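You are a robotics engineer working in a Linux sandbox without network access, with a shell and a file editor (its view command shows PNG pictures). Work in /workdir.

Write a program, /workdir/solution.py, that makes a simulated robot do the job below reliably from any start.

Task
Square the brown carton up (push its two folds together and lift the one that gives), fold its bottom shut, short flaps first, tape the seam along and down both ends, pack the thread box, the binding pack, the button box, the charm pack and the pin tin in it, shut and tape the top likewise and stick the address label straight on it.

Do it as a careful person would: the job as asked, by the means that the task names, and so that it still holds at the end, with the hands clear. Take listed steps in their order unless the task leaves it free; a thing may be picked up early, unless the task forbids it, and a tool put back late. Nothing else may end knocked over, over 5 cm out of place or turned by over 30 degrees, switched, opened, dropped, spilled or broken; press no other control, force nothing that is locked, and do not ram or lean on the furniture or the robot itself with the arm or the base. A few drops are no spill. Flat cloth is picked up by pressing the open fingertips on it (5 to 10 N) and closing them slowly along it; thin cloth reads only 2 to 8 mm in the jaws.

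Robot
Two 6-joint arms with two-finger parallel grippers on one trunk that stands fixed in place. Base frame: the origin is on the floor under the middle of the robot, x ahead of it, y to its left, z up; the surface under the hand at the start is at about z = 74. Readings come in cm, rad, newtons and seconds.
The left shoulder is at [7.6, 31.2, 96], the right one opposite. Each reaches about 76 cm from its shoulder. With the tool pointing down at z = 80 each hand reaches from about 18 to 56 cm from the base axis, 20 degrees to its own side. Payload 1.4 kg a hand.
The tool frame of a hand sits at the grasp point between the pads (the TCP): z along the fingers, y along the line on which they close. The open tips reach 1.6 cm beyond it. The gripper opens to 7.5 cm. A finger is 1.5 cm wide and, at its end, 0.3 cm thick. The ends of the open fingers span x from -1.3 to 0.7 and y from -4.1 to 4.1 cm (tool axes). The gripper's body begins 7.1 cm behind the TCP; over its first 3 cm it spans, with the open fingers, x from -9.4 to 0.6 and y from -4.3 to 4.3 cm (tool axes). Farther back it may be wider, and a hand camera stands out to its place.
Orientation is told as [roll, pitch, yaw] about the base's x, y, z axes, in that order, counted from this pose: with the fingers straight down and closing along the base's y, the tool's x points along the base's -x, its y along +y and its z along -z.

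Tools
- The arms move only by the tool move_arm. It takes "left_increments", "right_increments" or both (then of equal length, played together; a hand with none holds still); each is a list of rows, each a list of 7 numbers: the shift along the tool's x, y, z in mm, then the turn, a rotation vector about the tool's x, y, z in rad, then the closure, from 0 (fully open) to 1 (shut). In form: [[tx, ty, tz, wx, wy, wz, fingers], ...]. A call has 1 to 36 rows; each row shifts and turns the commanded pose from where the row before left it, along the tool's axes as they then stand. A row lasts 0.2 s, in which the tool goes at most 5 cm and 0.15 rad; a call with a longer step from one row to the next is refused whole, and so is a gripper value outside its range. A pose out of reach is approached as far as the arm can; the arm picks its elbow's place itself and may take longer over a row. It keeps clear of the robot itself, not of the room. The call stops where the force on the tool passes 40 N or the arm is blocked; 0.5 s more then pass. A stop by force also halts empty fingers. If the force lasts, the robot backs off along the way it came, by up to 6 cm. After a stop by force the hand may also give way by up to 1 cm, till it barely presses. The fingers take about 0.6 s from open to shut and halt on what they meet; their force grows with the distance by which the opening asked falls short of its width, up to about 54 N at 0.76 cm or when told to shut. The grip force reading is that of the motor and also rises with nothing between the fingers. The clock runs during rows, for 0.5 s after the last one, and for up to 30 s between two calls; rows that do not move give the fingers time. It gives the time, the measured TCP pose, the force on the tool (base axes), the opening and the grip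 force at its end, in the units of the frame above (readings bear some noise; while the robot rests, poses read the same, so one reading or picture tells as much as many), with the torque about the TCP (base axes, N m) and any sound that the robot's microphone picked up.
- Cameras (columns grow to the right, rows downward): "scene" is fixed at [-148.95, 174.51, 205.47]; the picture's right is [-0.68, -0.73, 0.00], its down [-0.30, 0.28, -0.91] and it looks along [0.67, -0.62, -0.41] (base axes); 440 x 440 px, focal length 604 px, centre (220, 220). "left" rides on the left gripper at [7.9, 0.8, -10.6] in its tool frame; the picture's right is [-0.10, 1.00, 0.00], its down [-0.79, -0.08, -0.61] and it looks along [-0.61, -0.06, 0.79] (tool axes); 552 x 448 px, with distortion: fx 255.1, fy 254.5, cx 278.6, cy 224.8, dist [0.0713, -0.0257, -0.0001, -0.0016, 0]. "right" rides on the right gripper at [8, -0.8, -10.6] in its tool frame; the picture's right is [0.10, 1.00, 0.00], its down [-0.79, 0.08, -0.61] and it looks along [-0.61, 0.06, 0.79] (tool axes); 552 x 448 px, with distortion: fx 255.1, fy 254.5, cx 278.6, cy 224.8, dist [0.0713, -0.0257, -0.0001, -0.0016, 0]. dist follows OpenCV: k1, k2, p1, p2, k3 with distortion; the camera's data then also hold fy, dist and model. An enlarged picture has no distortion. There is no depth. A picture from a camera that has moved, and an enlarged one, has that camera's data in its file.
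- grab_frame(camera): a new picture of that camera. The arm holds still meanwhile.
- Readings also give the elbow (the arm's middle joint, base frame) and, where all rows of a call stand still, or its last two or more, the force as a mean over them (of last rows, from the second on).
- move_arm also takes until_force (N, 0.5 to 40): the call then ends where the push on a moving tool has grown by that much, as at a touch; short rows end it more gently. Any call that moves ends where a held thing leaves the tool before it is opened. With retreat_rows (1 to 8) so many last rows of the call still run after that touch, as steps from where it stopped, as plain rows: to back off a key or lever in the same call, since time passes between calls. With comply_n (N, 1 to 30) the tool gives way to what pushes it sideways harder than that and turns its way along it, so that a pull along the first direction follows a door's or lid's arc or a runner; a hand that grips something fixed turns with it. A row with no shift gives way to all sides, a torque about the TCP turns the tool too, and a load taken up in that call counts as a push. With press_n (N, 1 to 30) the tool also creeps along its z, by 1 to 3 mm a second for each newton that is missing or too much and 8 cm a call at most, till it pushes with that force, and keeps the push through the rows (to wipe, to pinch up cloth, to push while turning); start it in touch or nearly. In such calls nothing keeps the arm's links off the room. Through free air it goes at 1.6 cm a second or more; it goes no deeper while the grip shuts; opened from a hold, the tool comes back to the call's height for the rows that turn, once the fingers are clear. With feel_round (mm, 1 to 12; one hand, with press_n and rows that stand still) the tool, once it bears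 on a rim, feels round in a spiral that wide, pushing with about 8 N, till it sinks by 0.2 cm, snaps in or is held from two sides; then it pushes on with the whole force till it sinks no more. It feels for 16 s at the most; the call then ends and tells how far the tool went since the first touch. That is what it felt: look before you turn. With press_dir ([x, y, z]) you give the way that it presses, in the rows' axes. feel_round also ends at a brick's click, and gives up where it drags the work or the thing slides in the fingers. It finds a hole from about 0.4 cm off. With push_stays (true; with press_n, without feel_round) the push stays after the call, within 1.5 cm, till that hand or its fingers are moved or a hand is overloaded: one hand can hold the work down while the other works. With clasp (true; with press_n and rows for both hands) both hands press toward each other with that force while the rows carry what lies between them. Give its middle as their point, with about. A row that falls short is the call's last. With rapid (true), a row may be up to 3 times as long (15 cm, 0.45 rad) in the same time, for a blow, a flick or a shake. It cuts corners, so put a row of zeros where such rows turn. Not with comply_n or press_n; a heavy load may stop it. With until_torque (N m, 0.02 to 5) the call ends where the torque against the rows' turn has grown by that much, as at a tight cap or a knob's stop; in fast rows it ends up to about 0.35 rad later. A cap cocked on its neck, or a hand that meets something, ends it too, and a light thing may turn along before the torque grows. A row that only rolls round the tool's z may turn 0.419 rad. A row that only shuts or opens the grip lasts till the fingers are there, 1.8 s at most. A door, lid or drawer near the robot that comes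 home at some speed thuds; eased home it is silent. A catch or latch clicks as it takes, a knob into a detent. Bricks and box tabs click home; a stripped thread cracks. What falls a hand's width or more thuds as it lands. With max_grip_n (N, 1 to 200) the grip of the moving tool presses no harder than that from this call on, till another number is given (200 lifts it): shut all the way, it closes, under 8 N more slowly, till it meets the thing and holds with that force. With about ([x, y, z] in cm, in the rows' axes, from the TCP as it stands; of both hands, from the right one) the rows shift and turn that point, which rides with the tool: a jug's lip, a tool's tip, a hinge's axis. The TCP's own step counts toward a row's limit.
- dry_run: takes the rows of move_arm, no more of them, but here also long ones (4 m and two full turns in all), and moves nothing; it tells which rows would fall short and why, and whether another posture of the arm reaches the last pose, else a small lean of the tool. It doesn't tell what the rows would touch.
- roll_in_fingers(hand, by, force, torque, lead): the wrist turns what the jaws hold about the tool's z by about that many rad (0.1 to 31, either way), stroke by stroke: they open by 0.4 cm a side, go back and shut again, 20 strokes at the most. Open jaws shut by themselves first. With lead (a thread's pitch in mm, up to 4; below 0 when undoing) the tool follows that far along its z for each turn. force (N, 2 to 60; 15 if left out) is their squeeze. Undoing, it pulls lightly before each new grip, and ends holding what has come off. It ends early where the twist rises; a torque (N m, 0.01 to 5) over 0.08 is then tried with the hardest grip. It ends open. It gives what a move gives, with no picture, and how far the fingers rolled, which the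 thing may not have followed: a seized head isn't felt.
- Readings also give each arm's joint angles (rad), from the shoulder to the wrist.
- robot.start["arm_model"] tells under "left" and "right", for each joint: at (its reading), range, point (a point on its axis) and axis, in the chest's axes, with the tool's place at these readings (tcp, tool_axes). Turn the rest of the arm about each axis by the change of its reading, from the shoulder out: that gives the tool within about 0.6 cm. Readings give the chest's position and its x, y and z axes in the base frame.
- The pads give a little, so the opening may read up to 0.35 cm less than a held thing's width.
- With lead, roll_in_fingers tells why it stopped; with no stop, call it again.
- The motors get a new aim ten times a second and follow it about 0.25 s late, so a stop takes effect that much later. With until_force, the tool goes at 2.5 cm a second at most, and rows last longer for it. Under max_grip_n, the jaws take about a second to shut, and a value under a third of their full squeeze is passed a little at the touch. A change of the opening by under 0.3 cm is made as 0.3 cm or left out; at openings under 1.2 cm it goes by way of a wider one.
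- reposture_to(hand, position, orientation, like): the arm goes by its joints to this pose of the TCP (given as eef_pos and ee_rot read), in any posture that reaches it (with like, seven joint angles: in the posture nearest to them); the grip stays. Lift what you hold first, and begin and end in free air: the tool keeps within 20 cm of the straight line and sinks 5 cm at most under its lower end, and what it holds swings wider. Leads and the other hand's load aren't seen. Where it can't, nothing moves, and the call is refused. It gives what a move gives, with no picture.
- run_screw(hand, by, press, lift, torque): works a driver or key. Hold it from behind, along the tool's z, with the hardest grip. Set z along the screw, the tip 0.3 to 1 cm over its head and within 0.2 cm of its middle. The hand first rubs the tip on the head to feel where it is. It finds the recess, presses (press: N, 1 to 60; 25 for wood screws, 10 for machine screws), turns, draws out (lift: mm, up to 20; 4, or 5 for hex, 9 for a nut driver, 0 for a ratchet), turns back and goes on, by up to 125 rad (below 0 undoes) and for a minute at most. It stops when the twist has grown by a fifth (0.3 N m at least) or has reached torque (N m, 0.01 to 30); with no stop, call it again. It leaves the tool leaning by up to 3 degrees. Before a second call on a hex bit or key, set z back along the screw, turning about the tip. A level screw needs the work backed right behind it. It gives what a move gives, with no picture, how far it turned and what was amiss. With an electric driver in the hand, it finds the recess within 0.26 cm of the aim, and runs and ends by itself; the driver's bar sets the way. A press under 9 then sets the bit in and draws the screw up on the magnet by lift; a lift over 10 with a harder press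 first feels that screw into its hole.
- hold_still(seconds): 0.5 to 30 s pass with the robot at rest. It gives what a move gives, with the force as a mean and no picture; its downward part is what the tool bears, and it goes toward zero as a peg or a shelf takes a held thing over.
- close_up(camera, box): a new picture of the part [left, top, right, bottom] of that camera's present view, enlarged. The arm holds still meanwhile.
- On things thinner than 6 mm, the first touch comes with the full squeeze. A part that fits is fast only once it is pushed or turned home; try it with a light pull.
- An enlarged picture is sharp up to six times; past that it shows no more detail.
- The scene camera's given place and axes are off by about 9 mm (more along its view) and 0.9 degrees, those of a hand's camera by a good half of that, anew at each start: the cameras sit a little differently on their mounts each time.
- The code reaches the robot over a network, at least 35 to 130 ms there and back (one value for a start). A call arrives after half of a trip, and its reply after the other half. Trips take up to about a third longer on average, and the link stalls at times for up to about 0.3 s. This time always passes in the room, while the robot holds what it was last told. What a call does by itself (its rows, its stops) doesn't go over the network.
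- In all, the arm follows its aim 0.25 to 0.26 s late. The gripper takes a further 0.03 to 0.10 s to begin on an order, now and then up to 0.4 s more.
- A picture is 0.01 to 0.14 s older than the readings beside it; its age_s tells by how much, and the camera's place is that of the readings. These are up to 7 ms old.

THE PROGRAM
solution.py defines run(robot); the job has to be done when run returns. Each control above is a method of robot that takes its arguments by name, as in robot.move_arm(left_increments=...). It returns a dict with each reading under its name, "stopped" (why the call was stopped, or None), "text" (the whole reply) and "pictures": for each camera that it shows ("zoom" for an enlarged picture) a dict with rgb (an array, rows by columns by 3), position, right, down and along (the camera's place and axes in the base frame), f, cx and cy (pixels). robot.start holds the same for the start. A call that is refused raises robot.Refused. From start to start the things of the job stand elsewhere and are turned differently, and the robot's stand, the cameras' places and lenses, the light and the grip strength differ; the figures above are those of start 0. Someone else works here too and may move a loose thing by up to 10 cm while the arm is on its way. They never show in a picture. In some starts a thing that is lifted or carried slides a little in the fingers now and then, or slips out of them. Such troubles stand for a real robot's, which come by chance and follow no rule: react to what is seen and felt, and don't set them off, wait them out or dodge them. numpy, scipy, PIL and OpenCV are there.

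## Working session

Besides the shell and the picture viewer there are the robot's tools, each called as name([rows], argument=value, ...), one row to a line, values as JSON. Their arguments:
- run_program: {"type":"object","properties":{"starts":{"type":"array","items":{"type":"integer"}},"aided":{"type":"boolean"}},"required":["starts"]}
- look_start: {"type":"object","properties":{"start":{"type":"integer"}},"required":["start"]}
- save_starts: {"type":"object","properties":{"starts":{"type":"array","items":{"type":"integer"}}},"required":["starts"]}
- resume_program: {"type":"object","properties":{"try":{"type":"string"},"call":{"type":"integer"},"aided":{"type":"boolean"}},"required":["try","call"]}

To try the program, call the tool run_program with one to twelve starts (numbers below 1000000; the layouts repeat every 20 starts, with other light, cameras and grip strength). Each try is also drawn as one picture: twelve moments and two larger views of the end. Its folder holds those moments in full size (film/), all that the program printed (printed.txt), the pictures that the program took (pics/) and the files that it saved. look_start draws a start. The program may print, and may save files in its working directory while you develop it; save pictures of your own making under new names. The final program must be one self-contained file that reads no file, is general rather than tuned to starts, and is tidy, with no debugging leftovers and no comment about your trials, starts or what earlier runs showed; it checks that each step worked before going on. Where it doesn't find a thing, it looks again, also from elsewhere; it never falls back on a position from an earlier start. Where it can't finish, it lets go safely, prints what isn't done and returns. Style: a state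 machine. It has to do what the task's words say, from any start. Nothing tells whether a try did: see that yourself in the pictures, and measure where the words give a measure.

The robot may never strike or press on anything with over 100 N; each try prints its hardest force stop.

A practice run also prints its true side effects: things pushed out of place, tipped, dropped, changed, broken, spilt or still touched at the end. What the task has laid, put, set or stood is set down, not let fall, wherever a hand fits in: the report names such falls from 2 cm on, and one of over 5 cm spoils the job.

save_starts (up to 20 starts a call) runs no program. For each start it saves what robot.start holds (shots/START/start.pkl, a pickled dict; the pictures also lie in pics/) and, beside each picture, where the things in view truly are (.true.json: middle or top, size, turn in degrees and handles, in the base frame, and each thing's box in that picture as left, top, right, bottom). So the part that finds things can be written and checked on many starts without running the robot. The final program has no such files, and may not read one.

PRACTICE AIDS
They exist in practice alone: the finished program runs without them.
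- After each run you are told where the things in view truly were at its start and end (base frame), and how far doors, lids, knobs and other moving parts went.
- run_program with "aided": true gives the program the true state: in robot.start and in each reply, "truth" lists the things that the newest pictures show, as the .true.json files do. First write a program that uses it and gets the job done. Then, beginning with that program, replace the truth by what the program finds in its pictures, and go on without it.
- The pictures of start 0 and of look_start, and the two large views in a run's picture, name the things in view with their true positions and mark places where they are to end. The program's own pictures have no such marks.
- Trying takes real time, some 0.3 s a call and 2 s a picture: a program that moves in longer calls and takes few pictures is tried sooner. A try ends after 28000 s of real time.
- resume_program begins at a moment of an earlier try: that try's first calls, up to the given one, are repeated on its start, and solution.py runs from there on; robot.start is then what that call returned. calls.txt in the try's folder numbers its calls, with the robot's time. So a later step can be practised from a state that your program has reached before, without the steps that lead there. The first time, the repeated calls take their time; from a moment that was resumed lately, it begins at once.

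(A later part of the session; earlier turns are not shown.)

```bash
cd /workdir && cat src/40_rig.py src/50_carton.py src/55_sight.py src/60_fold.py
```

```text
# ---------------------------------------------------------------- moving

class Way:
    """A waypoint: tool pose, opening of the jaws (None: as it is), and the push of the tool's working point."""

    def __init__(self, tool, opening=None, push=(0, 0, 0), point=FINGERTIP):
        self.tool, self.opening, self.push, self.point = tool, opening, np.asarray(push, float), point


def heard(reply, sound):
    return any(line.startswith("heard") and sound in line for line in reply["text"].split("\n"))


def rest_pose(arm):
    return pose((30, 48 * arm.side, 98), hand_axes(0, 10, 0))


class Rig:
    """Both arms and the cameras, in true coordinates."""

    def __init__(self, robot):
        self.robot = robot
        self.left, self.right = self.arms = Arm("left", robot.start), Arm("right", robot.start)
        self.calibration = Calibration(self.arms)
        self.things = {}               # the blocks that cover each thing on the table
        self.random = np.random.default_rng(0)

    def take(self, reply):
        for arm in self.arms:
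            arm.take(reply)
        return reply

    def rows(self, arm, ways, counts):
        """The rows that lead an arm through its waypoints, and the state after each."""
        rows, states = [], []
        command, goal, push, closure = arm.command, arm.goal, arm.push, arm.closure
        for way, count in zip(ways, counts):
            target = closure if way.opening is None else float(np.clip(1 - way.opening / JAW, 0, 1))
            for share in np.arange(1, count + 1) / count:
                tool, pushing = between(goal, way.tool, share, way.point), mix(push, way.push, share)
                aimed = arm.aim(tool, pushing, way.point)
                distance, angle = gap(command, aimed)
                if distance > 4.9 or angle > 0.148:
                    aimed = between(command, aimed, min(4.9 / (distance + 1e-9), 0.148 / (angle + 1e-9)))
                step = inverse(command) @ aimed
                fingers = closure + share * (target - closure)
                rows.append([float(v) for v in (*step[:3, 3] * 10, *turn_vector(step[:3, :3]), fingers)])
                command = aimed
                states.append((command, tool, pushing, fingers))
            goal, push, closure = way.tool, way.push, target
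        return rows, states

    def move(self, paths, speed=15.0, spin=35.0, rest=0, **options):
        """Leads the arms through their waypoints together, at so many cm and degrees a second."""
        paths = {arm: [w if isinstance(w, Way) else Way(w) for w in (p if isinstance(p, list) else [p])]
                 for arm, p in paths.items()}
        length = max(len(ways) for ways in paths.values())
        counts = np.ones(length, int)
        for arm, ways in paths.items():
            ways += [ways[-1]] * (length - len(ways) + rest)
            goal, aimed = arm.goal, arm.command
            for index, way in enumerate(ways[:length]):
                following = arm.aim(way.tool, way.push, way.point)
                distance, angle = np.maximum(gap(goal, way.tool), gap(aimed, following))
                needed = max(distance / speed, np.degrees(angle) / spin) / 0.2
                counts[index] = max(counts[index], int(np.ceil(needed - 0.05)))
                goal, aimed = way.tool, following
        counts = [*counts, *[1] * rest]
        plans = {arm: self.rows(arm, ways, counts) for arm, ways in paths.items()}
        total = sum(counts)
        for first in range(0, total, 36):
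            last = min(first + 36, total)
            rows = {arm.name + "_increments": plan[0][first:last] for arm, plan in plans.items()}
            reply = self.take(self.robot.move_arm(**rows, **options))
            for arm, plan in plans.items():
                arm.command, arm.goal, arm.push, arm.closure = plan[1][last - 1]
                arm.point = paths[arm][-1].point
            if reply["stopped"] or "out of reach" in reply["text"]:
                for arm in plans:
                    arm.command, arm.goal, arm.push = arm.read, arm.now(), np.zeros(3)
                raise Trouble("an arm was stopped: " + (reply["stopped"] or "out of reach"))
        return reply

    def insist(self, steps, most=6.0, within=0.4, tries=2, level=False, **options):
        """Leads the arms through steps and pushes harder, by so many newtons at most, where they fall behind."""
        extra = {arm: np.zeros(3) for arm in self.arms}
        counted = np.array([1, 1, 0 if level else 1])
        for step in steps:
            for _ in range(tries):
                self.move({arm: Way(way.tool, way.opening, way.push + extra[arm], way.point)
                           for arm, way in step.items()}, **options)
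                for arm in step:
                    more = extra[arm] + 0.8 * arm.effort(arm.miss() * counted) * counted
                    extra[arm] = more / max(1, np.linalg.norm(more) / most)
                if max(np.linalg.norm(arm.miss() * counted) for arm in step) < within:
                    break

    def other(self, arm):
        return self.right if arm is self.left else self.left

    def clearance(self, arm, tool, opening, skip=()):
        """How far an arm at a pose stays from everything, the other arm included."""
        spheres = body(arm, tool, opening)
        if spheres is None:
            return -10.0
        blocks = FURNITURE + [b for name, blocks in self.things.items() if name not in skip for b in blocks]
        least = distance_to_blocks(spheres, blocks)
        other = self.other(arm)
        others = body(other, other.eased(other.goal, other.point), JAW * (1 - other.closure))
        return least if others is None else min(least, distance_between(spheres, others) - 1.0)

    def route(self, arm, goal, opening, margin=2.0):
        """Tool poses that lead an arm round everything to a goal, or None."""
        if self.clearance(arm, goal, opening) < -1.0:
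            return None
        ends = [arm.goal, goal]
        start, end = (arm.within(arm.solve(tool)[0], 0.03) for tool in ends)
        rooms = [self.clearance(arm, tool, opening) for tool in ends]

        def leg(a, b):
            count = 1 + int(max(np.abs(b - a) * (20, 20, 18, 11, 9, 7)))
            tools = [arm.chain(a + (b - a) * share)[0] for share in np.arange(1, count + 1) / count]
            for index in self.random.permutation(count):
                tool = tools[index]
                near = [max(room, -1.0) - 0.4 + 0.15 * gap(tool, at)[0] for room, at in zip(rooms, ends)]
                if self.clearance(arm, tool, opening) < min(margin, *near):
                    return None
            return tools

        def lifted(tool, spread):
            offset = self.random.normal(size=3) * spread + Z * self.random.uniform(0, 3 * spread)
            angles, room = arm.solve(shifted(tool, offset - tool[:3, 2] * self.random.uniform(0, 2 * spread)))
            return arm.within(angles, 0.1)

        direct = leg(start, end)
        if direct is not None:
            return direct[:-1] + [goal]
        trees = [[(start, [])], [(end, [])]]
        for attempt in range(240):
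            tree, facing = trees[attempt % 2], trees[1 - attempt % 2]
            origin, way = tree[self.random.integers(len(tree)) if attempt % 4 > 1 else 0]
            via = lifted(arm.chain(origin)[0], 2.0 + attempt / 40)
            if attempt > 20 and attempt % 3 == 0:
                via = via + self.random.uniform(0, 0.6) * (arm.home_angles * (0, 1, 1, 1, 1, 0) - via)
            out = leg(origin, via)
            if out is None:
                continue
            tree.append((via, way + out))
            for meeting, rest in sorted(facing, key=lambda node: np.abs(node[0] - via).max())[:3]:
                across = leg(via, meeting)
                if across is not None:
                    tools = way + out + across[:-1] + rest[::-1]
                    return (tools if attempt % 2 == 0 else tools[::-1]) + [goal]
        return None

    def travel(self, arm, way, speed):
        """Takes one arm through free air to a waypoint, if there is a way."""
        opening = JAW * (1 - arm.closure)
        arm.goal = arm.eased(arm.goal, arm.point)
        if way.opening is not None and way.opening < opening - 0.3:
            self.move({arm: Way(arm.goal, way.opening)}, rest=1)
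            opening = way.opening
        tools = self.route(arm, arm.eased(way.tool, way.point), arm.opening if len(arm.cargo) else opening)
        if tools is not None:
            self.move({arm: [Way(tool) for tool in tools[:-1]] + [Way(way.tool, None, way.push, way.point)]},
                      speed=speed, spin=42)
            if way.opening is not None and way.opening > opening + 0.3:
                self.move({arm: way}, rest=1)
        return tools is not None

    def go(self, goals, speed=25.0):
        """Takes the arms to their waypoints one after the other; one that is in the way steps aside."""
        waiting = {arm: way if isinstance(way, Way) else Way(way) for arm, way in goals.items()}
        aside = list(waiting)[1:]
        while waiting:
            done = next((arm for arm, way in waiting.items() if self.travel(arm, way, speed)), None)
            if done is not None:
                del waiting[done]
            elif not aside or not self.travel(aside[0], Way(rest_pose(aside.pop())), speed):
                raise Trouble("no free way for the %s hand" % next(iter(waiting)).name)

    def grip(self, openings, **options):
        """Sets the jaws and gives them time."""
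        ways = {arm: Way(arm.goal, opening, arm.push, arm.point) for arm, opening in openings.items()}
        return self.move(ways, rest=3, **options)

    def wait(self, seconds):
        self.take(self.robot.hold_still(seconds=seconds))

    def look(self, arm):
        view = View(self.robot.grab_frame(camera=arm.name)["pictures"][arm.name])
        self.calibration.place(arm, view)
        return view



# ---------------------------------------------------------------- the carton's shape

LENGTH, WIDTH, HEIGHT = 23.7, 16.7, 10.1   # outside of the walls
CARD, FLAP = 0.35, 8.0
SHORT_HINGE, LONG_HINGE = 4.7, 5.1         # above the middle of the walls
LID = LONG_HINGE + CARD                    # outer face of the shut flaps, with a little to spare
OUTWARD = np.array([X, -X, Y, -Y])         # the two short walls, then the two long ones
FLAT_SHEAR = 88.0
OPEN, SHUT = (0.0,) * 4, (90.0,) * 4


class Carton:
    """Place and shape of the carton.

    Its frame lies in the middle of the walls, with x along the long ones and z out of the end that is
    worked on. It lies on the long wall at +y, or stands with that end up. Shear is how far it is from
    square; flaps and under tell how far the flaps of that end and of the other one are bent inward.
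    """

    def __init__(self, place, lying, shear=0.0, flaps=OPEN, under=OPEN):
        self.place, self.lying, self.shear = np.array(place, float), lying, shear
        self.flaps, self.under = np.array(flaps, float), np.array(under, float)
        self.depth = LONG_HINGE + (FLAP if self.under[2] < 45 else CARD / 2)
        height = CARD + (WIDTH / 2 - CARD) * np.cos(np.radians(shear)) if lying else self.depth
        self.frame = flat_pose(*self.place[:2], TABLE + height, self.place[2])
        if lying:
            self.frame = self.frame @ pose(axes=about(X, -90))

    def but(self, **changes):
        now = dict(place=self.place, lying=self.lying, shear=self.shear, flaps=self.flaps, under=self.under)
        return Carton(**{**now, **changes})

    def blocks(self):
        """The four walls, the flaps that are worked on, and the other flaps."""
        slant = about(Z, -self.shear)
        walls, flaps, under = [], [], []
        for index, outward in enumerate(OUTWARD):
            short = index < 2
            normal = slant @ outward if short else outward
            middle = (outward * (LENGTH / 2 - CARD) if short else slant @ outward * (WIDTH / 2 - CARD))
            middle = middle + normal * CARD / 2
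            edge = np.array([-normal[1], normal[0], 0])
            span = (WIDTH if short else LENGTH) - 2 * CARD
            walls.append(block(self.frame @ pose(middle, np.array([edge, Z, normal]).T), (span, HEIGHT, CARD)))
            for up, degrees, plates in ((1, self.flaps[index], flaps), (-1, self.under[index], under)):
                cos, sin = np.cos(np.radians(degrees)), np.sin(np.radians(degrees))
                axes = np.array([up * edge, up * cos * Z - sin * normal, cos * normal + up * sin * Z]).T
                hinge = pose(middle + up * Z * (SHORT_HINGE if short else LONG_HINGE), axes)
                plates.append(block(self.frame @ hinge, (span - 0.3, FLAP, CARD), (0, FLAP / 2, 0)))
        return walls + flaps + under

    def near(self, place, distance, degrees):
        return np.hypot(*(self.place - place)[:2]) < distance and abs(self.place[2] - place[2]) < degrees


# ---------------------------------------------------------------- finding things

def outline_points(blocks, spacing):
    """Points along the blocks' edges, and the edges' directions."""
    points, directions = [], []
    for frame, half in blocks:
        for axis in np.nonzero(half > CARD)[0]:
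            count = max(2, int(2 * half[axis] / spacing))
            steps = np.outer((np.arange(count) + 0.5) / count * 2 - 1, np.eye(3)[axis])
            for signs in product((-1, 1), repeat=2):
                points.append(apply(frame, (steps + np.insert(signs, axis, 0)) * half))
                directions.append(np.tile(frame[:3, axis], (count, 1)))
    return np.vstack(points), np.vstack(directions)


# ---------------------------------------------------------------- handling the carton

FLAT_PLACE = (39.5, -16.5, 90.0)    # x, y and heading where it is squared up,
LYING_PLACE = (39.8, -8.5, 90.0)    # where it lies on its side,
TAPING_PLACE = (44.0, -8.8, 145.0)  # where it is folded and taped,
PACKING_PLACE = (42.8, -7.2, 150.0)  # where it is packed
LABEL_PLACE = (42.0, -4.5, 170.0)   # and where it gets its label
CARTON_WEIGHT = 1.3
MAT_FRICTION = 0.4


def lean_axes(frame, along=0.0, across=0.0, yaw=0.0):
    """Fingers down, with the wrist leant toward the frame's x by along and toward its y by across."""
    return frame[:3, :3] @ about(X, -across) @ about(Y, along) @ about(Z, yaw) @ DOWN


def touch(frame, point, axes, force=(0, 0, 0), opening=None):
    """A waypoint with the fingertips at a point of a frame, pushing with a force in its axes."""
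    return Way(tool_at(apply(frame, point), axes, FINGERTIP), opening, frame[:3, :3] @ force)


def together(steps):
    return {arm: [step[arm] for step in steps] for arm in steps[0]}


def lift_off(rig, arms, offset=(0, 0, 3)):
    """Ends the hands' push and lifts them."""
    rig.move({arm: [Way(arm.goal), shifted(arm.goal, offset)] for arm in arms}, speed=6)


def drag(rig, carton, place):
    """Slides the flat or the shut carton over the mat under two fingertips."""
    spread, top = (10.5, TABLE + 1.0) if carton.lying else (8.0, TABLE + 2 * LID)
    press = 9.0
    others = [b for name, blocks in rig.things.items() if name != "carton" for b in blocks]
    distance = np.hypot(*(carton.place - place)[:2]) + np.radians(abs(carton.place[2] - place[2])) * spread
    shares = np.linspace(0, 1, 2 + int(distance / 2.5))

    def path(power):
        return [(*mix(carton.place, place, share ** power)[:2], mix(carton.place, place, share)[2]) for share in shares]

    def room(places):
        outlines = [outline_points(carton.but(place=at).blocks(), 3.0)[0] for at in places[1:]]
        return min(distance_to_blocks(np.c_[points, np.zeros(len(points))], others) for points in outlines)

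    def tips(at):
        return {arm: apply(flat_pose(*at[:2], top, at[2]), (arm.side * spread, 0, 0)) for arm in rig.arms}

    def hands(at, rise, force, toward=None):
        ways = {}
        for arm, point in tips(at).items():
            pull = 0 if toward is None else MAT_FRICTION * force * unit(point - tips(toward)[arm] + 1e-6)
            axes = hand_axes(-15 * arm.side, 12, -15 * arm.side)
            ways[arm] = touch(np.eye(4), point + rise * Z, axes, pull - force * Z, 0)
        return ways

    places = max((path(power) for power in (1, 0.5, 2)), key=lambda places: min(room(places), 1.5))
    rig.go(hands(places[0], 3, 0))
    rig.move(together([hands(places[0], 0, 0), hands(places[0], 0, press)]), speed=4)
    rig.insist([hands(at, 0, press, before) for before, at in zip(places, places[1:])], most=3, speed=5, level=True)
    rig.move(together([hands(place, 0, press), hands(place, 0, 0), hands(place, 3, 0)]), speed=5)
    return carton.but(place=place)


def square_up(rig, carton):
    """Pushes the two folds together, lifts the one that gives, and bends it past square so that it stays."""
    left, right = rig.arms
    side = WIDTH - 2 * CARD
    wall = carton.blocks()[2][0]
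    frame = flat_pose(*wall[:2, 3], TABLE, carton.place[2] - 90)
    stop, hinge = np.array([0, 11.7, 0.2]), np.array([0, -11.7, 0.4])
    tip, left_axes = (-0.1, 0, TIP), frame[:3, :3] @ hand_axes(0, 0, -45)

    def at(degrees, force, roll=0, steep=None, bite=1.0, back=0.0):
        fold = hinge + (side - 0.1) * about(X, -degrees) @ -Y
        line = unit(fold - stop)
        press = line if steep is None else about(X, -steep) @ -Y
        axes = frame[:3, :3] @ hand_axes(0, min(0.27 * degrees, -roll, 33), roll)
        point = (-0.1, 0, TIP - bite)
        return {left: Way(tool_at(apply(frame, stop + back * Y), left_axes, tip), 0,
                          frame[:3, :3] @ (line * (1, 1, 0) * force - 2 * Z * (force > 0)), tip),
                right: Way(tool_at(apply(frame, fold + back * press), axes, point), 0,
                           frame[:3, :3] @ (-press * force), point)}

    opened = 90 - carton.shear
    lifting = [(30, 9, 0), (45, 6, -10), (60, 5, -20), (75, 4, -30), (90, 4, -40)]
    if opened < 15:
        start = at(0, 0, bite=0.2, back=1.3)
    else:
        start = at(opened, 0, np.interp(opened, (30, 90), (0, -40)), back=1.5)
    rig.go({arm: Way(shifted(way.tool, 5 * Z), 0) for arm, way in start.items()})
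    rig.move(start, speed=8)
    if opened < 15:
        breaking = ((2, 3), (5, 16), (8, 20), (12, 18), (20, 13))
        rig.move(together([at(degrees, force, bite=0.5) for degrees, force in breaking]), speed=4, spin=10)
    rig.move(together([at(*step) for step in lifting if step[0] > opened] + [at(97, 6, -45, 70)]), speed=6, spin=20)
    rig.move({left: [shifted(left.goal, (0, 5, 6)), shifted(left.goal, (0, 22, 16))]})
    rig.move({right: [at(*step, 80)[right] for step in ((105, 6, -45), (120, 5, -40), (135, 4, -35))]}, speed=6, spin=20)
    rig.wait(6)
    rig.move({right: [at(degrees, force, -40, 80)[right] for degrees, force in ((120, 1), (100, 0), (85, 0))]},
             speed=6, spin=20)
    rig.move({right: shifted(right.goal, (0, -5, 6))})
    return carton.but(place=(*wall[:2, 3], carton.place[2]), shear=0.0)


def stand_up(rig, carton, place):
    """Pinches the upper long flap of the lying carton and stands it on its far end."""
    hand = rig.left
    standing = carton.but(place=place, lying=False)
    offset = inverse(carton.frame) @ carton.blocks()[7][0]
    grip = pose(apply(offset, (0, 2, 0)) + 3 * X, lean_axes(np.eye(4), 55, 0, 180))
    edge = carton.frame @ pose((0, WIDTH / 2, -carton.depth))

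    def tipped(degrees):
        return edge @ pose(axes=about(X, degrees)) @ inverse(edge) @ carton.frame

    def rising(degrees):
        return pose((tipped(degrees) @ grip)[:3, 3], (tipped(22) @ grip)[:3, :3])

    def carrying(share, lift):
        frame = between(tipped(22), standing.frame, share)
        frame[2, 3] = TABLE + carton.depth * abs(frame[2, 2]) + WIDTH / 2 * abs(frame[2, 1]) + lift
        return frame @ grip

    rig.go({hand: Way(rising(0) @ pose((0, 0, -5.5)), 4), rig.right: rest_pose(rig.right)})
    rig.move({hand: rising(0)}, speed=6)
    rig.move({hand: [Way(rising(degrees), opening) for degrees, opening in ((0, 2.4), (8, 1.9), (16, 1.3), (22, 1.2))]},
             speed=6)
    rig.grip({hand: 0})
    note("flap", hand.opening)
    hand.load = (CARTON_WEIGHT, apply(inverse(grip), (0, 0, 0)))
    rig.move({hand: [carrying(0, 1.5)] + [carrying(share, 2) for share in (0.25, 0.5, 0.75, 1)]}, speed=8, spin=22, rest=2)
    rig.move({hand: carrying(1, 0)}, speed=3)
    hand.load = None
    rig.grip({hand: 3.5})
    back = carrying(1, 0) @ pose((0, 0, -5.5))
    rig.move({hand: [back, shifted(back @ pose((0, 0, -1)), 4 * Z)]})
    return standing


def clasp(rig, frame, force, across, clear=0.0, along=(30, 22)):
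    """Waypoints with the two hands' tips against the end walls, at the origin of a frame."""
    return {arm: touch(frame, (arm.side * (LENGTH / 2 + clear), 0, 0), lean_axes(frame, lean * arm.side, tilt, -90),
                       (-arm.side * force, 0, 0), 0) for arm, lean, tilt in zip(rig.arms, along, across)}


def shift(rig, carton, place):
    """Takes the standing carton by its end walls to another place."""
    moved = carton.but(place=place)
    start, end = (state.frame @ pose((0, 0, 1.5)) for state in (carton, moved))

    def at(frame, rise, force, clear=0.0):
        return clasp(rig, shifted(frame, rise * Z), force, (30, 42), clear, (32, 30))

    rig.go(at(start, 0, 0, 2.5))
    rig.move(together([at(start, 0, 0), at(start, 0, 9), at(start, 1.2, 9), at(end, 1.2, 9), at(end, -0.2, 5),
                       at(end, 0, 0), at(end, 0, 0, 2.5)]), speed=5, spin=15)
    return moved


def lay_over(rig, carton):
    """Lifts the carton off its open flaps by its end walls, lets it swing, and lays it on its side."""
    radius, foot, force = WIDTH / 2 + 5, 13.9, 8.0
    start = carton.frame @ pose((0, 5, 0.8))
    end = flat_pose(41.5, -8.5, TABLE + radius, 90)

    def rolled(degrees):
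        cos, sin = np.cos(np.radians(degrees)), np.sin(np.radians(degrees))
        return end @ pose((0, radius * sin + foot * (1 - cos), radius * (cos - 1) + foot * sin + 0.2))

    high = rolled(22)
    high[2, 3] = TABLE + 20.5
    midway = between(start, high, 0.5)
    midway[2, 3] = TABLE + 20.3

    def lead(steps, **options):
        rig.move(together([clasp(rig, *step) for step in steps]), **options)

    rig.go(clasp(rig, start, 0, (30, 42), 2.5))
    lead([(start, 0, (30, 42)), (start, force, (30, 42))], speed=5)
    lead([(shifted(start, 3 * Z), force, (30, 42)), (midway, force, (25, 30))], speed=7, spin=20, rest=2)
    lead([(high, force, (10, 10)), (high, force, (-12, -12))], speed=7, spin=20, rest=2)
    lead([(rolled(25), force, (-12, -12)), (rolled(12), force, (-12, -12)), (rolled(0), 0.8 * force, (-10, -10))], speed=4)
    lead([(end, 0, (-10, -10)), (end, 0, (-5, -5), 2.5)], speed=4)
    return Carton(LYING_PLACE, True, under=SHUT)


# ---------------------------------------------------------------- folding flaps

SHORT_STAGES = (0, 55, 92, 142)    # degrees of a short flap, for which the next three hold
SHORT_LEVER, SHORT_OFFSET = (6.5, 6.3, 5.3, 4.1), (3.0, 3.2, 3.8, 4.7)
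SHORT_LEAN = {"left": ((38, -5, -91), (21, -1, -92), (16, -1, -93), (15, -2, -92)),
              "right": ((-10, 25, -55), (-10, 17, -87), (-4, 3, -86), (0, -2, -89))}
LONG_STEPS = ((0, 6.8), (8, 6.8), (18, 6.8), (30, 6.8), (45, 6.7), (60, 6.6), (75, 6.3), (91, 5.9))  # degrees, lever
LONG_LEAN = {"left": ((26, -40, 148), (24, 2, 148)), "right": ((2, 32, -162), (0, 5, -162))}
STOP_LEAN = {"left": (22, -35, 148), "right": (10, 44, 155)}


def flap_point(outward, degrees, lever, off):
    """A point on the outer face of a flap, or so far off it."""
    hinge, half = (SHORT_HINGE, (LENGTH - CARD) / 2) if outward[0] else (LONG_HINGE, (WIDTH - CARD) / 2)
    cos, sin = np.cos(np.radians(degrees)), np.sin(np.radians(degrees))
    return outward * (half - lever * sin + off * cos) + Z * (hinge + lever * cos + off * sin)


def flap_force(outward, degrees, lever):
    """The push that bends a flap's crease."""
    moment = (28.0 if outward[0] else 42.0) * min(1, degrees / 15 + 0.1)
    return -(outward * np.cos(np.radians(degrees)) + Z * np.sin(np.radians(degrees))) * moment / lever


def fold_short_flaps(rig, carton):
    """Bends both short flaps at once, far past level, so that they spring back to level only."""
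    def at(degrees, off=0.4, share=1.0):
        ways = {}
        for arm in rig.arms:
            outward = arm.side * X
            lever, offset, *lean = (np.interp(degrees, SHORT_STAGES, column) for column in
                                    (SHORT_LEVER, SHORT_OFFSET, *zip(*SHORT_LEAN[arm.name])))
            ways[arm] = touch(carton.frame, flap_point(outward, degrees, lever, off) + offset * Y,
                              lean_axes(carton.frame, *lean), share * flap_force(outward, degrees, lever), 0)
        return ways

    rig.go(at(0, 2.5, 0))
    for stretch in ((0, 10, 22), (45, 68), (88, 105), (125, 144, 144)):
        rig.insist([at(degrees) for degrees in stretch], most=3, tries=1, speed=6)
    rig.wait(6)
    rig.move(together([at(115, share=0.4), at(88, share=0), at(80, 3, 0)]), speed=8)
    return carton.but(shear=0.0, flaps=(85, 85, *carton.flaps[2:]))


def fold_long_flap(rig, carton, mover):
    """Bends the long flap on one hand's side down once, while the other hand keeps the carton from sliding."""
    frame, stopper, outward = carton.frame, rig.other(mover), -mover.side * Y
    own, facing = (3, 2) if mover is rig.left else (2, 3)
    stop_height = LONG_HINGE + 3.5 if carton.flaps[facing] < 15 else 4.2

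    def pushing(degrees, lever, off=0.4, share=1.0):
        force = share * flap_force(outward, degrees, lever)
        cos, sin = np.cos(np.radians(degrees)), np.sin(np.radians(degrees))
        rubbing = -0.3 * np.linalg.norm(force) * cos * (Z * cos - outward * sin)
        return touch(frame, flap_point(outward, degrees, lever, off),
                     lean_axes(frame, *mix(*LONG_LEAN[mover.name], degrees / 90)), force + rubbing, 0)

    def stopping(off, force):
        return touch(frame, -outward * (WIDTH / 2 + 0.25 + off) + stop_height * Z,
                     lean_axes(frame, *STOP_LEAN[stopper.name]), force * (outward - 0.2 * Z), 0)

    rig.go({mover: pushing(0, 6.8, 2, 0), stopper: stopping(2, 0)})
    rig.insist([{mover: pushing(*step), stopper: stopping(0, -0.85 * flap_force(outward, *step) @ outward)}
                for step in LONG_STEPS], speed=6)
    rig.wait(3)
    rig.move({stopper: stopping(2, 0), mover: [pushing(70, 6, share=0.3), pushing(50, 6, share=0), pushing(45, 6, 3, 0)]},
             speed=8)
    flaps = carton.flaps.copy()
    flaps[own] = 50
    return carton.but(flaps=flaps)
```

```bash
cd /workdir && cat src/62_gun.py src/64_pack.py src/66_label.py src/90_job.py
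```

```text
# ---------------------------------------------------------------- the tape gun

# Its frame lies in its middle, with x toward the roller and z up while it lies on its side.
ROLLER, ROLLER_RADIUS = np.array([14.15, -5.05, 0.0]), 1.2
BLADE = np.array([13.0, -2.6, 0.0])
GUN_LEVEL = TABLE + 2.9
GUN_WEIGHT, GUN_BALANCE = 4.3, np.array([2.5, 0.5, 0.0])
HANDLE_WIDTH = 2.2
FOREHAND = pose((-5.6, -1.75, -0.2), hand_axes(0, 25, 0))     # the grip that reaches it where it is kept
BACKHAND = pose((-5.0, -1.75, -0.7), hand_axes(180, -6, 0))   # the grip that can tape
GUN_PARK = flat_pose(38, -55, GUN_LEVEL, 40)                  # where both grips reach it
GUN_SPHERES = np.vstack(
    [beads((-14.3, -1.75, z), (-3, -1.75, z), 1.2, 6) for z in (-0.7, 0.7)]
    + [[(3.6 + 4.4 * np.cos(a), 0.9 + 4.4 * np.sin(a), z, 1.0) for a in np.arange(0, 6.28, 0.63)] for z in (-1.9, 1.9)]
    + [beads((-4, -2.7, -2.6), (11, -4.6, -2.6), 0.3, 6), beads(ROLLER - 1.7 * Z, ROLLER + 1.7 * Z, ROLLER_RADIUS, 3)])


def gun_blocks(frame):
    return [block(frame, (13, HANDLE_WIDTH, 3.8), (-8.9, -1.75, 0)), block(frame, (10.7, 10.7, 5.8), (3.6, 0.9, 0)),
            block(frame, (7, 5, 5.8), (12, -3.8, 0))]


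def gun_over(carton, along, height, tilt):
    """The gun's pose with its roller in the plane of the seam and its handle raised by tilt degrees."""
    axes = about(Y, -tilt) @ np.array([-X, Z, Y]).T
    return carton @ tool_at((along, 0, height), axes, ROLLER)


def take_gun(rig, frame, grip):
    hand, tool = rig.right, frame @ grip
    rig.go({hand: Way(tool @ pose((0, 0, -6)), 4.5)})
    rig.move({hand: tool}, speed=8)
    rig.grip({hand: 0}, max_grip_n=200)
    note("gun", hand.opening)
    if abs(hand.opening - HANDLE_WIDTH) > 0.5:
        raise Trouble("the hand missed the gun's handle")
    del rig.things["gun"]
    hand.hold("gun", carried(inverse(grip), GUN_SPHERES), (GUN_WEIGHT, apply(inverse(grip), GUN_BALANCE)))
    rig.move({hand: shifted(tool, 5 * Z)}, speed=6)


def lay_gun(rig, frame, grip):
    hand, tool = rig.right, frame @ grip
    rig.go({hand: shifted(tool, 4 * Z)}, speed=18)
    rig.move({hand: shifted(tool, 0.1 * Z)}, speed=4)
    hand.hold(None)
    rig.move({hand: tool})
    rig.grip({hand: 4.5})
    rig.things["gun"] = gun_blocks(frame)
    rig.move({hand: tool @ pose((0, 0, -6))})


class Taping:
    """One strip of tape: up the far wall, along the seam, and down the near wall."""

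    END, TOP = LENGTH / 2 + ROLLER_RADIUS, LID + ROLLER_RADIUS   # the roller's middle on a wall and on the flaps
    LEG = 6.5

    def __init__(self, rig, carton):
        self.rig, self.frame = rig, carton.frame
        self.extra = np.zeros(3)       # push that makes up for the drag, in the carton's axes
        self.paid_out = 0

    def way(self, along, height, tilt, push=(0, 0, 0)):
        return Way(gun_over(self.frame, along, height, tilt) @ BACKHAND, None, self.frame[:3, :3] @ push,
                   apply(inverse(BACKHAND), ROLLER))

    def roll(self, steps, normal=(0, 0, 0), force=0.0):
        """Leads the roller through steps while it presses along a normal; it never rolls back."""
        hand, axes, normal = self.rig.right, self.frame[:3, :3], np.asarray(normal, float)
        for step in steps:
            way = self.way(*step)
            ahead = unit(apply(way.tool, way.point) - apply(hand.goal, way.point) + 1e-9) @ axes
            for _ in range(3):
                reply = self.rig.move({hand: self.way(*step, normal * force + self.extra)}, speed=4, spin=20)
                self.paid_out += heard(reply, "rip")
                miss = hand.miss() @ axes
                miss -= normal * (normal @ miss)
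                behind = miss @ ahead
                self.extra = self.extra + 0.7 * hand.effort(axes @ (miss - 0.5 * ahead * min(behind, 0))) @ axes
                self.extra /= max(1, np.linalg.norm(self.extra) / 6)
                note("roll", step, apply(inverse(self.frame) @ hand.now(), way.point), self.extra, hand.opening)
                if np.linalg.norm(miss) > 3:
                    raise Trouble("the roller has left its way")
                if behind < 0.5:
                    break

    def shut_flaps(self):
        """The left hand's open fingers press both long flaps down."""
        hand, axes = self.rig.left, lean_axes(self.frame, 30, 0, 180)
        self.rig.go({hand: touch(self.frame, (6, 0, LID + 8), axes, opening=JAW)})
        steps = ((4, 0, JAW), (3, 8, 7), (1.5, 14, 6), (0.3, 20, 5))
        self.rig.move({hand: [touch(self.frame, (6, 0, LID + rise), axes, -force * Z, opening)
                              for rise, force, opening in steps]}, speed=4, rest=1)
        note("shut", hand.miss())
        if hand.miss()[2] < -0.8:
            raise Trouble("the long flaps do not go down")

    def steady(self, point, lean):
        """One fingertip holds the carton; more force than this would drive it into the card."""
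        hand, axes = self.rig.left, lean_axes(self.frame, *lean)
        lift_off(self.rig, [hand], self.frame[:3, :3] @ (1.5, -2, 3))
        self.rig.go({hand: touch(self.frame, (*point, LID + 3), axes, opening=0)})
        self.rig.move({hand: [touch(self.frame, (*point, LID + 0.4), axes, -force * Z) for force in (0, 13)]}, speed=4)

    def far_half(self):
        hand, end, top = self.rig.right, self.END, self.TOP
        start = (-end, LID - self.LEG, 96)
        self.rig.go({hand: self.way(-end - 2.5, *start[1:])}, speed=15)
        self.rig.move({hand: [self.way(*start), self.way(*start, 7 * X + 0.7 * Z)]}, speed=3, rest=3)
        self.extra = 1.5 * Z
        self.roll([(-end, LID - depth, 96) for depth in (4.5, 2.5, 1.2)], X, 7)
        self.roll([(-end, LID - 0.9, 96)], X, 1)
        self.extra /= 2
        self.roll([(-end, top, 95), (-9.8, top, 92)])
        self.extra[2] = 0
        self.roll([(-9, top, 90), (-7, top, 88), (-4.5, top, 84)], -Z, 11)

    def near_half(self):
        end, top = self.END, self.TOP
        self.steady((1.8, -6.3), (16, -47, 173))
        self.extra = 1.3 * X
        self.roll([(-1.5, top, 76), (1.5, top, 68), (4.5, top, 59), (7.5, top, 51), (10, top, 45)], -Z, 9)
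        self.steady((-2.5, -2.2), (22, -46, 179))
        self.extra /= 2
        self.roll([(10.6, top, 45)], -Z, 1)
        self.roll([(end + 0.5, top - 0.2, 43), (end + 0.5, LID - 0.8, 41)])
        self.extra = -1.5 * Z
        self.roll([(end, LID - depth, 40) for depth in (2, 4.2, self.LEG)], -X, 6)

    def cut(self):
        """Tips the gun till its blade bites, and backs off."""
        hand = self.rig.right
        for tilt in range(47, 73, 5):
            reach = max(ROLLER_RADIUS, -apply(gun_over(np.eye(4), 0, 0, tilt), BLADE)[0])
            way = self.way(LENGTH / 2 + reach, LID - self.LEG, tilt, self.extra - 6 * X)
            if heard(self.rig.move({hand: way}, speed=3, spin=15), "snap"):
                break
        note("cut", tilt)
        reply = self.rig.move({hand: self.way(self.END + 4, LID - 6, 58)}, speed=3)
        if heard(reply, "rip"):
            raise Trouble("the tape is not cut")
        lift_off(self.rig, [self.rig.left], (0, 2, 3))


# ---------------------------------------------------------------- packing

BOARD_TOP = TABLE + 0.6
FLOOR = TABLE + 2 * CARD
RELEASE_ROLL = 14.0


@dataclass
class Good:
    """One of the things to pack."""
    name: str
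    size: tuple
    turns: int          # in how many ways it can be turned without a change
    slot: tuple         # where it is set down: x and y in the carton's frame, and height over its floor
    ahead: float        # how far from its middle the fingertips take it
    pitch: float        # the hand's lean, with which it fits between the flaps there
    shove: float = None  # where its far end is pushed to, to make room

    def blocks(self, frame):
        return [block(frame, self.size)]

    def grip(self):
        """The tool's pose in its frame."""
        height = 0.45 * (1 + np.sin(np.radians(self.pitch))) - self.size[2] / 2
        return tool_at((self.ahead, 0, height), hand_axes(0, self.pitch, 0), FINGERTIP)

    def spheres(self):
        half = np.array(self.size) / 2 - 1
        return np.array([(*(half * (a, b, -1)), 1) for a in (-1, 0, 1) for b in (-1, 1)])


GOODS = (Good("thread box", (9.2, 5.0, 3.1), 2, (-0.2, 3.3, 0), 3.6, 16, -3.2),
         Good("binding pack", (9.5, 4.5, 2.0), 2, (0.0, -3.3, 0), 3.8, 16, -2.4),
         Good("button box", (6.8, 4.2, 2.6), 2, (-7.4, -3.3, 0), -0.9, 34),
         Good("charm pack", (5.6, 5.6, 2.4), 4, (-1.6, -3.0, 2.0), 2.2, 16),
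         Good("pin tin", (5.4, 5.4, 2.3), 24, (-7.0, 3.1, 0), 0.0, 35))
ENTRY = ((22, 40, -5, 0), (18.5, 34, -5.3, 0), (12.5, 28, -6, 0), (10, 27, -5.9, 0), (7.5, 27, -5.5, 0.3))


def best_grasp(rig, good, frame):
    """The tool pose that takes a thing with most room to spare."""
    hand, options = rig.left, []
    for spin, lean in product(np.arange(good.turns) * 360 / good.turns, (0, 8, -8, 16, -16)):
        tool = frame @ pose(axes=about(Z, spin) @ about(X, lean)) @ good.grip()
        tool = shifted(tool, 2.4 * abs(np.sin(np.radians(lean))) * Z)
        reach = min(hand.solve(shifted(tool, rise * Z))[1] for rise in (0, 7))
        if reach > 0.03:
            room = rig.clearance(hand, shifted(tool, 0.8 * Z), JAW, skip=(good.name,))
            options.append((min(room, 0.8) + 4 * min(reach, 0.25) - 0.03 * abs(lean) - 0.002 * abs(wrap(heading(tool) - 90)),
                            room, tool))
    if not options or max(options, key=lambda option: option[0])[1] < -0.3:
        raise Trouble("the hand cannot get at the " + good.name)
    return max(options, key=lambda option: option[0])[2]


def take_good(rig, good, tool):
    hand = rig.left
    rig.move({hand: tool}, speed=7)
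    rig.grip({hand: 0}, max_grip_n=30)
    note(good.name, hand.opening)
    if abs(hand.opening - good.size[1]) > 0.5:
        raise Trouble("the hand missed the " + good.name)
    del rig.things[good.name]
    hand.hold(good.name, carried(inverse(good.grip()), good.spheres()))
    rig.move({hand: shifted(tool, 6 * Z)}, speed=8)


def put_good(rig, good, carton):
    """Threads the hand in between the flaps, sets the thing down in its slot, and pushes it on if it has to."""
    hand, frame = rig.left, carton.frame
    floor, roll = FLOOR - frame[2, 3], RELEASE_ROLL * np.sign(good.slot[1])

    def inside(height, pitch, along, aside, opening=None):
        axes = frame[:3, :3] @ about(X, roll * aside) @ hand_axes(180, pitch, 0)
        return touch(frame, (along, aside * good.slot[1], floor + height), axes, opening=opening)

    def behind(height, along, aside=1.0, opening=None):
        pitch = np.interp(along, (-8.2, -7.2, -6.45, -5.2, -3.75), (42, 38, 33, 25, 16))
        return inside(height, pitch, along, aside, opening)

    rise = good.slot[2] + good.size[2] / 2 + good.size[1] / 2 * np.sin(np.radians(RELEASE_ROLL))
    down = frame @ pose((*good.slot[:2], floor + rise), about(X, roll) @ about(Z, 180)) @ good.grip()
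    above = shifted(down, (3.6 - good.slot[2]) * Z)
    rig.go({hand: inside(*ENTRY[0])})
    rig.move({hand: [inside(*step) for step in ENTRY[1:]] + [above]}, speed=8, spin=25, rest=1)
    rig.move({hand: down}, speed=5, rest=1)
    note("down", hand.miss(), hand.opening)
    hand.hold(None)
    rig.grip({hand: good.size[1] + 0.9})
    if good.shove is not None:
        height = good.size[2] - 1.2
        rig.move({hand: [above, behind(height + 2.4, -6, 0.9, 3.5), behind(height + 2.4, -8, 0.9, 2)]}, speed=7)
        rig.move({hand: behind(height, -8)}, speed=5)
        rig.move({hand: [behind(height, along) for along in (-6, good.shove - 1.4)]}, speed=4, rest=1)
        above = shifted(hand.goal, 2.5 * Z)
    rig.move({hand: [above] + [inside(*step, 3.5) for step in ENTRY[::-1]]}, speed=10, spin=25)


# ---------------------------------------------------------------- the label

# Its frame lies in its middle, with x pointing away from the end that overhangs the feeder.
LABEL_SIZE, LABEL_LEVEL = (11.4, 7.6, 0.02), TABLE + 7.5
LABEL_PINCH = -4.3
LABEL_ON_CARTON = flat_pose(0, 3.9, LONG_HINGE + CARD / 2, 180)   # beside the seam


def feeder_blocks(frame):
    return [block(frame, (11.8, 12, 7.5), (2.6, 0, -3.8))]


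def pinch(frame, swing, along=LABEL_PINCH, rise=0.0, back=0.0):
    """The tool's pose with one finger under the label and one over it; the arm is swung aside by so many degrees."""
    axes = about(Z, swing) @ about(Y, 22) @ np.array([-Y, -Z, X]).T
    return frame @ tool_at((along, 0, rise) - back * about(Z, swing) @ X, axes, FINGERTIP)


def take_label(rig, frame):
    """Pinches the label's free end and peels it off; returns the swing of the grip."""
    hand = rig.right

    def room(swing):
        return min(min(rig.clearance(hand, pinch(frame, swing, back=back), 3, skip=("feeder",)), 2.0) for back in (0, 4))

    swing = max((0, 6, -6, 12, -12, 18), key=room)
    rig.go({hand: Way(pinch(frame, swing, back=4.2), 3)})
    rig.move({hand: pinch(frame, swing)}, speed=4, rest=1)
    rig.grip({hand: 0})
    rig.move({hand: [pinch(frame, swing, rise=9), pinch(frame, swing, rise=12, back=1.5)]}, speed=4)
    note("label", swing, hand.opening)
    hand.hold("label", np.vstack([beads((x, 0, 2), (x, 2.5, 11.5), 1, 5) for x in (-3.3, -0.3, 2.7)]))
    return swing


def on_label(frame, x, y, rise, force=0.0):
    return touch(frame, (x, y, rise), frame[:3, :3] @ hand_axes(80, -13, -18), -force * Z, 0)


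def lay_label(rig, frame, swing):
    """Sets the label's far end down first, and lets go of the near end while the left hand holds it."""
    left, right = rig.arms
    free = LABEL_SIZE[0] / 2 - LABEL_PINCH + 0.25

    def held(degrees):
        return pinch(frame, swing, LABEL_SIZE[0] / 2 - free * np.cos(np.radians(degrees)), free * np.sin(np.radians(degrees)))

    rig.go({right: shifted(held(35), 4 * Z)}, speed=12)
    for degrees in (35, 25, 12, 3.5):
        rig.move({right: held(degrees)}, speed=3, rest=1)
    right.hold(None)
    rig.go({left: on_label(frame, 2, 0, 3)})
    rig.move({left: [on_label(frame, 2, 0, 0.3), on_label(frame, 2, 0, 0.3, 10)]}, speed=4)
    rig.move({right: Way(held(4), 1.2)}, rest=2)
    rig.move({right: [pinch(frame, swing, rise=1, back=1), pinch(frame, swing, rise=1, back=5)]}, speed=3)
    rig.move({right: pinch(frame, swing, rise=5, back=8)})
    lift_off(rig, [left])
    rig.go({arm: rest_pose(arm) for arm in rig.arms})


def press_label(rig, frame):
    """Dabs the label down all over; rubbing it would drag the carton along."""
    spots = [(x, y * (-1) ** row) for row, x in enumerate(np.linspace(4.7, -4.7, 6)) for y in (-2.5, 0, 2.5)]
    rig.go({rig.left: on_label(frame, *spots[0], 3)})
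    rig.move({rig.left: [on_label(frame, *spot, rise, force) for spot in spots
                         for rise, force in ((1.3, 0), (0.3, 8), (0.3, 8), (1.3, 0))]}, speed=6)
    lift_off(rig, [rig.left])


# ---------------------------------------------------------------- the job

SURVEY = ((33, 28, 96, 0, 0, 0), (38, 16, 92, -45, 5, 10), (46, 22, 93, -70, 15, -10), (45, 36, 89, -10, 5, -20),
          (36, 42, 88, 50, 15, 10), (30, 32, 90, 60, 25, -20), (32, 20, 95, 10, 0, -10))  # of the left hand: place, lean
PARTS = ("square the carton", "shut and tape its bottom", "pack it", "shut and tape its top", "stick the label on",
         "put the gun back")
SQUARING, BOTTOM, PACKING, TOP, LABELLING, TIDYING, FINISHED = range(7)


class Job:
    """The state machine. Each state is a method that does one step and returns the next state."""

    def __init__(self, robot):
        self.rig = Rig(robot)
        self.part = SQUARING
        self.carton = self.gun = self.gun_home = self.label = None
        self.goods = {}                # where those lie that are still to be packed
        self.visits = Counter()

    def run(self):
        state = self.survey
        while state is not None:
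            key = self.part, len(self.goods), state.__name__
            self.visits[key] += 1
            note("STATE", *key, self.visits[key])
            if self.visits[key] > (30 if state == self.inspect else 4):
                return self.give_up()
            try:
                state = state()
            except Trouble as trouble:
                print("Trouble in %s: %s." % (state.__name__, trouble))
                return self.give_up()

    def give_up(self):
        print("Not done:", "; ".join(PARTS[self.part:]))

    # ------------------------------------------------------------ looking

    def expect(self, carton):
        self.carton = carton
        self.rig.things["carton"] = carton.blocks()

    def look_at(self, arm, point, distance, swing=0.0):
        """A picture from above a point."""
        offset = point - arm.base
        yaw = np.degrees(np.arctan2(offset[1], offset[0])) + swing
        for pitch in (10, 25, 40):
            tool = tool_at(point, hand_axes(yaw, pitch, 0), (0, 0, distance))
            if arm.solve(tool)[1] > 0.12 and self.rig.clearance(arm, tool, JAW) > 1.5:
                break
        self.rig.go({arm: Way(tool, JAW)})
        return self.rig.look(arm)

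    def find_gun(self):
        view = self.look_at(self.rig.right, self.gun[:3, 3], 15)
        self.gun = find_gun([view], self.gun)
        self.rig.things["gun"] = gun_blocks(self.gun)

    def note_good(self, good, frame):
        self.goods[good.name] = frame
        self.rig.things[good.name] = good.blocks(frame)

    # ------------------------------------------------------------ states

    def survey(self):
        rig, views = self.rig, []
        for x, y, z, yaw, pitch, roll in SURVEY:
            rig.move({arm: pose((x, y if arm.side > 0 else -8 - y, z), hand_axes(yaw * arm.side, pitch, roll * arm.side))
                      for arm in rig.arms}, speed=22, spin=40)
            views += [rig.look(arm) for arm in rig.arms]
        counts = rig.calibration.solve(views)
        note("cal", counts, rig.calibration.mat)
        for view in views:
            rig.calibration.refresh(view)
        for arm in rig.arms:
            arm.goal = arm.now()
        self.expect(find_carton(views, Carton(FLAT_PLACE, True, FLAT_SHEAR)))
        self.gun = self.gun_home = find_gun(views, None)
        self.label = find_label(views, None)
        rig.things.update(gun=gun_blocks(self.gun), feeder=feeder_blocks(self.label))
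        for good in GOODS:
            self.note_good(good, find_good(views, good, None))
        return self.park_gun

    def park_gun(self):
        self.find_gun()
        take_gun(self.rig, self.gun, FOREHAND)
        lay_gun(self.rig, GUN_PARK, FOREHAND)
        self.gun = GUN_PARK
        return self.inspect

    def inspect(self):
        """Looks at the carton and picks the step that it needs next."""
        rig, carton = self.rig, self.carton
        height = TABLE + (32 if carton.depth > 10 and not carton.lying else 27)
        rig.go({arm: Way(pose((33, carton.place[1] + 15.5 * arm.side, height), hand_axes(-52 * arm.side, 25, 0)), JAW)
                for arm in rig.arms})
        self.expect(find_carton([rig.look(arm) for arm in rig.arms], carton))
        carton = self.carton
        if carton.lying:
            if self.part == SQUARING and carton.shear > 60 and not carton.near(FLAT_PLACE, 1.5, 4):
                return self.align
            if carton.shear > 12 and self.part <= BOTTOM:
                return self.square
            self.part = max(self.part, BOTTOM)
            return self.stand
        if self.part == PACKING:
            if carton.depth > 10:
                return self.turn_over
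            return self.pack if carton.near(PACKING_PLACE, 1.3, 5) else self.move_carton
        if self.part == LABELLING:
            return self.stick_label if carton.near(LABEL_PLACE, 2.5, 8) else self.align
        if self.part == TIDYING:
            return self.return_gun
        if not carton.near(TAPING_PLACE, 3.5, 9):
            return self.move_carton
        if min(carton.flaps[:2]) < 79 and max(carton.flaps[2:]) < 15:
            return self.fold_short
        if min(carton.flaps[2:]) < 38:
            return self.fold_long
        return self.tape if carton.near(TAPING_PLACE, 1.5, 6) else self.move_carton

    def align(self):
        self.expect(drag(self.rig, self.carton, FLAT_PLACE if self.carton.lying else LABEL_PLACE))
        return self.inspect

    def square(self):
        self.expect(square_up(self.rig, self.carton))
        return self.inspect

    def stand(self):
        self.expect(stand_up(self.rig, self.carton, PACKING_PLACE if self.part == PACKING else TAPING_PLACE))
        return self.inspect

    def move_carton(self):
        self.expect(shift(self.rig, self.carton, PACKING_PLACE if self.part == PACKING else TAPING_PLACE))
        return self.inspect

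    def fold_short(self):
        self.expect(fold_short_flaps(self.rig, self.carton))
        return self.inspect

    def fold_long(self):
        for arm, flap in zip(self.rig.arms, (3, 2)):
            if self.carton.flaps[flap] < 38:
                self.expect(fold_long_flap(self.rig, self.carton, arm))
        return self.inspect

    def tape(self):
        rig = self.rig
        self.find_gun()
        take_gun(rig, self.gun, BACKHAND)
        taping = Taping(rig, self.carton)
        taping.shut_flaps()
        self.expect(self.carton.but(flaps=SHUT))
        taping.far_half()
        taping.near_half()
        taping.cut()
        rig.go({rig.left: rest_pose(rig.left)})
        lay_gun(rig, GUN_PARK, BACKHAND)
        self.gun = GUN_PARK
        self.part += 1
        return self.inspect

    def turn_over(self):
        self.expect(lay_over(self.rig, self.carton))
        return self.inspect

    def pack(self):
        rig, hand = self.rig, self.rig.left
        good = next(good for good in GOODS if good.name in self.goods)
        rig.go({rig.right: rest_pose(rig.right)})
        for _ in range(3):
            known = self.goods[good.name]
            rig.go({hand: Way(shifted(best_grasp(rig, good, known), 7 * Z), JAW)})
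            self.note_good(good, find_good([rig.look(hand)], good, known))
            if gap(known, self.goods[good.name])[0] < 1.5:
                break
        tool = best_grasp(rig, good, self.goods[good.name])
        rig.go({hand: Way(shifted(tool, 5 * Z), JAW)})
        take_good(rig, good, tool)
        put_good(rig, good, self.carton)
        del self.goods[good.name]
        if self.goods:
            return self.pack
        self.part = TOP
        return self.inspect

    def stick_label(self):
        rig = self.rig
        rig.go({rig.left: rest_pose(rig.left)})
        self.label = find_label([self.look_at(rig.right, self.label[:3, 3], 13)], self.label)
        swing = take_label(rig, self.label)
        self.label = self.carton.frame @ LABEL_ON_CARTON
        lay_label(rig, self.label, swing)
        press_label(rig, self.label)
        self.part = TIDYING
        return self.inspect

    def return_gun(self):
        self.find_gun()
        take_gun(self.rig, self.gun, FOREHAND)
        lay_gun(self.rig, self.gun_home, FOREHAND)
        self.rig.go({arm: Way(rest_pose(arm), JAW) for arm in self.rig.arms})
        self.part = FINISHED
        return None


def run(robot):
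    Job(robot).run()
```

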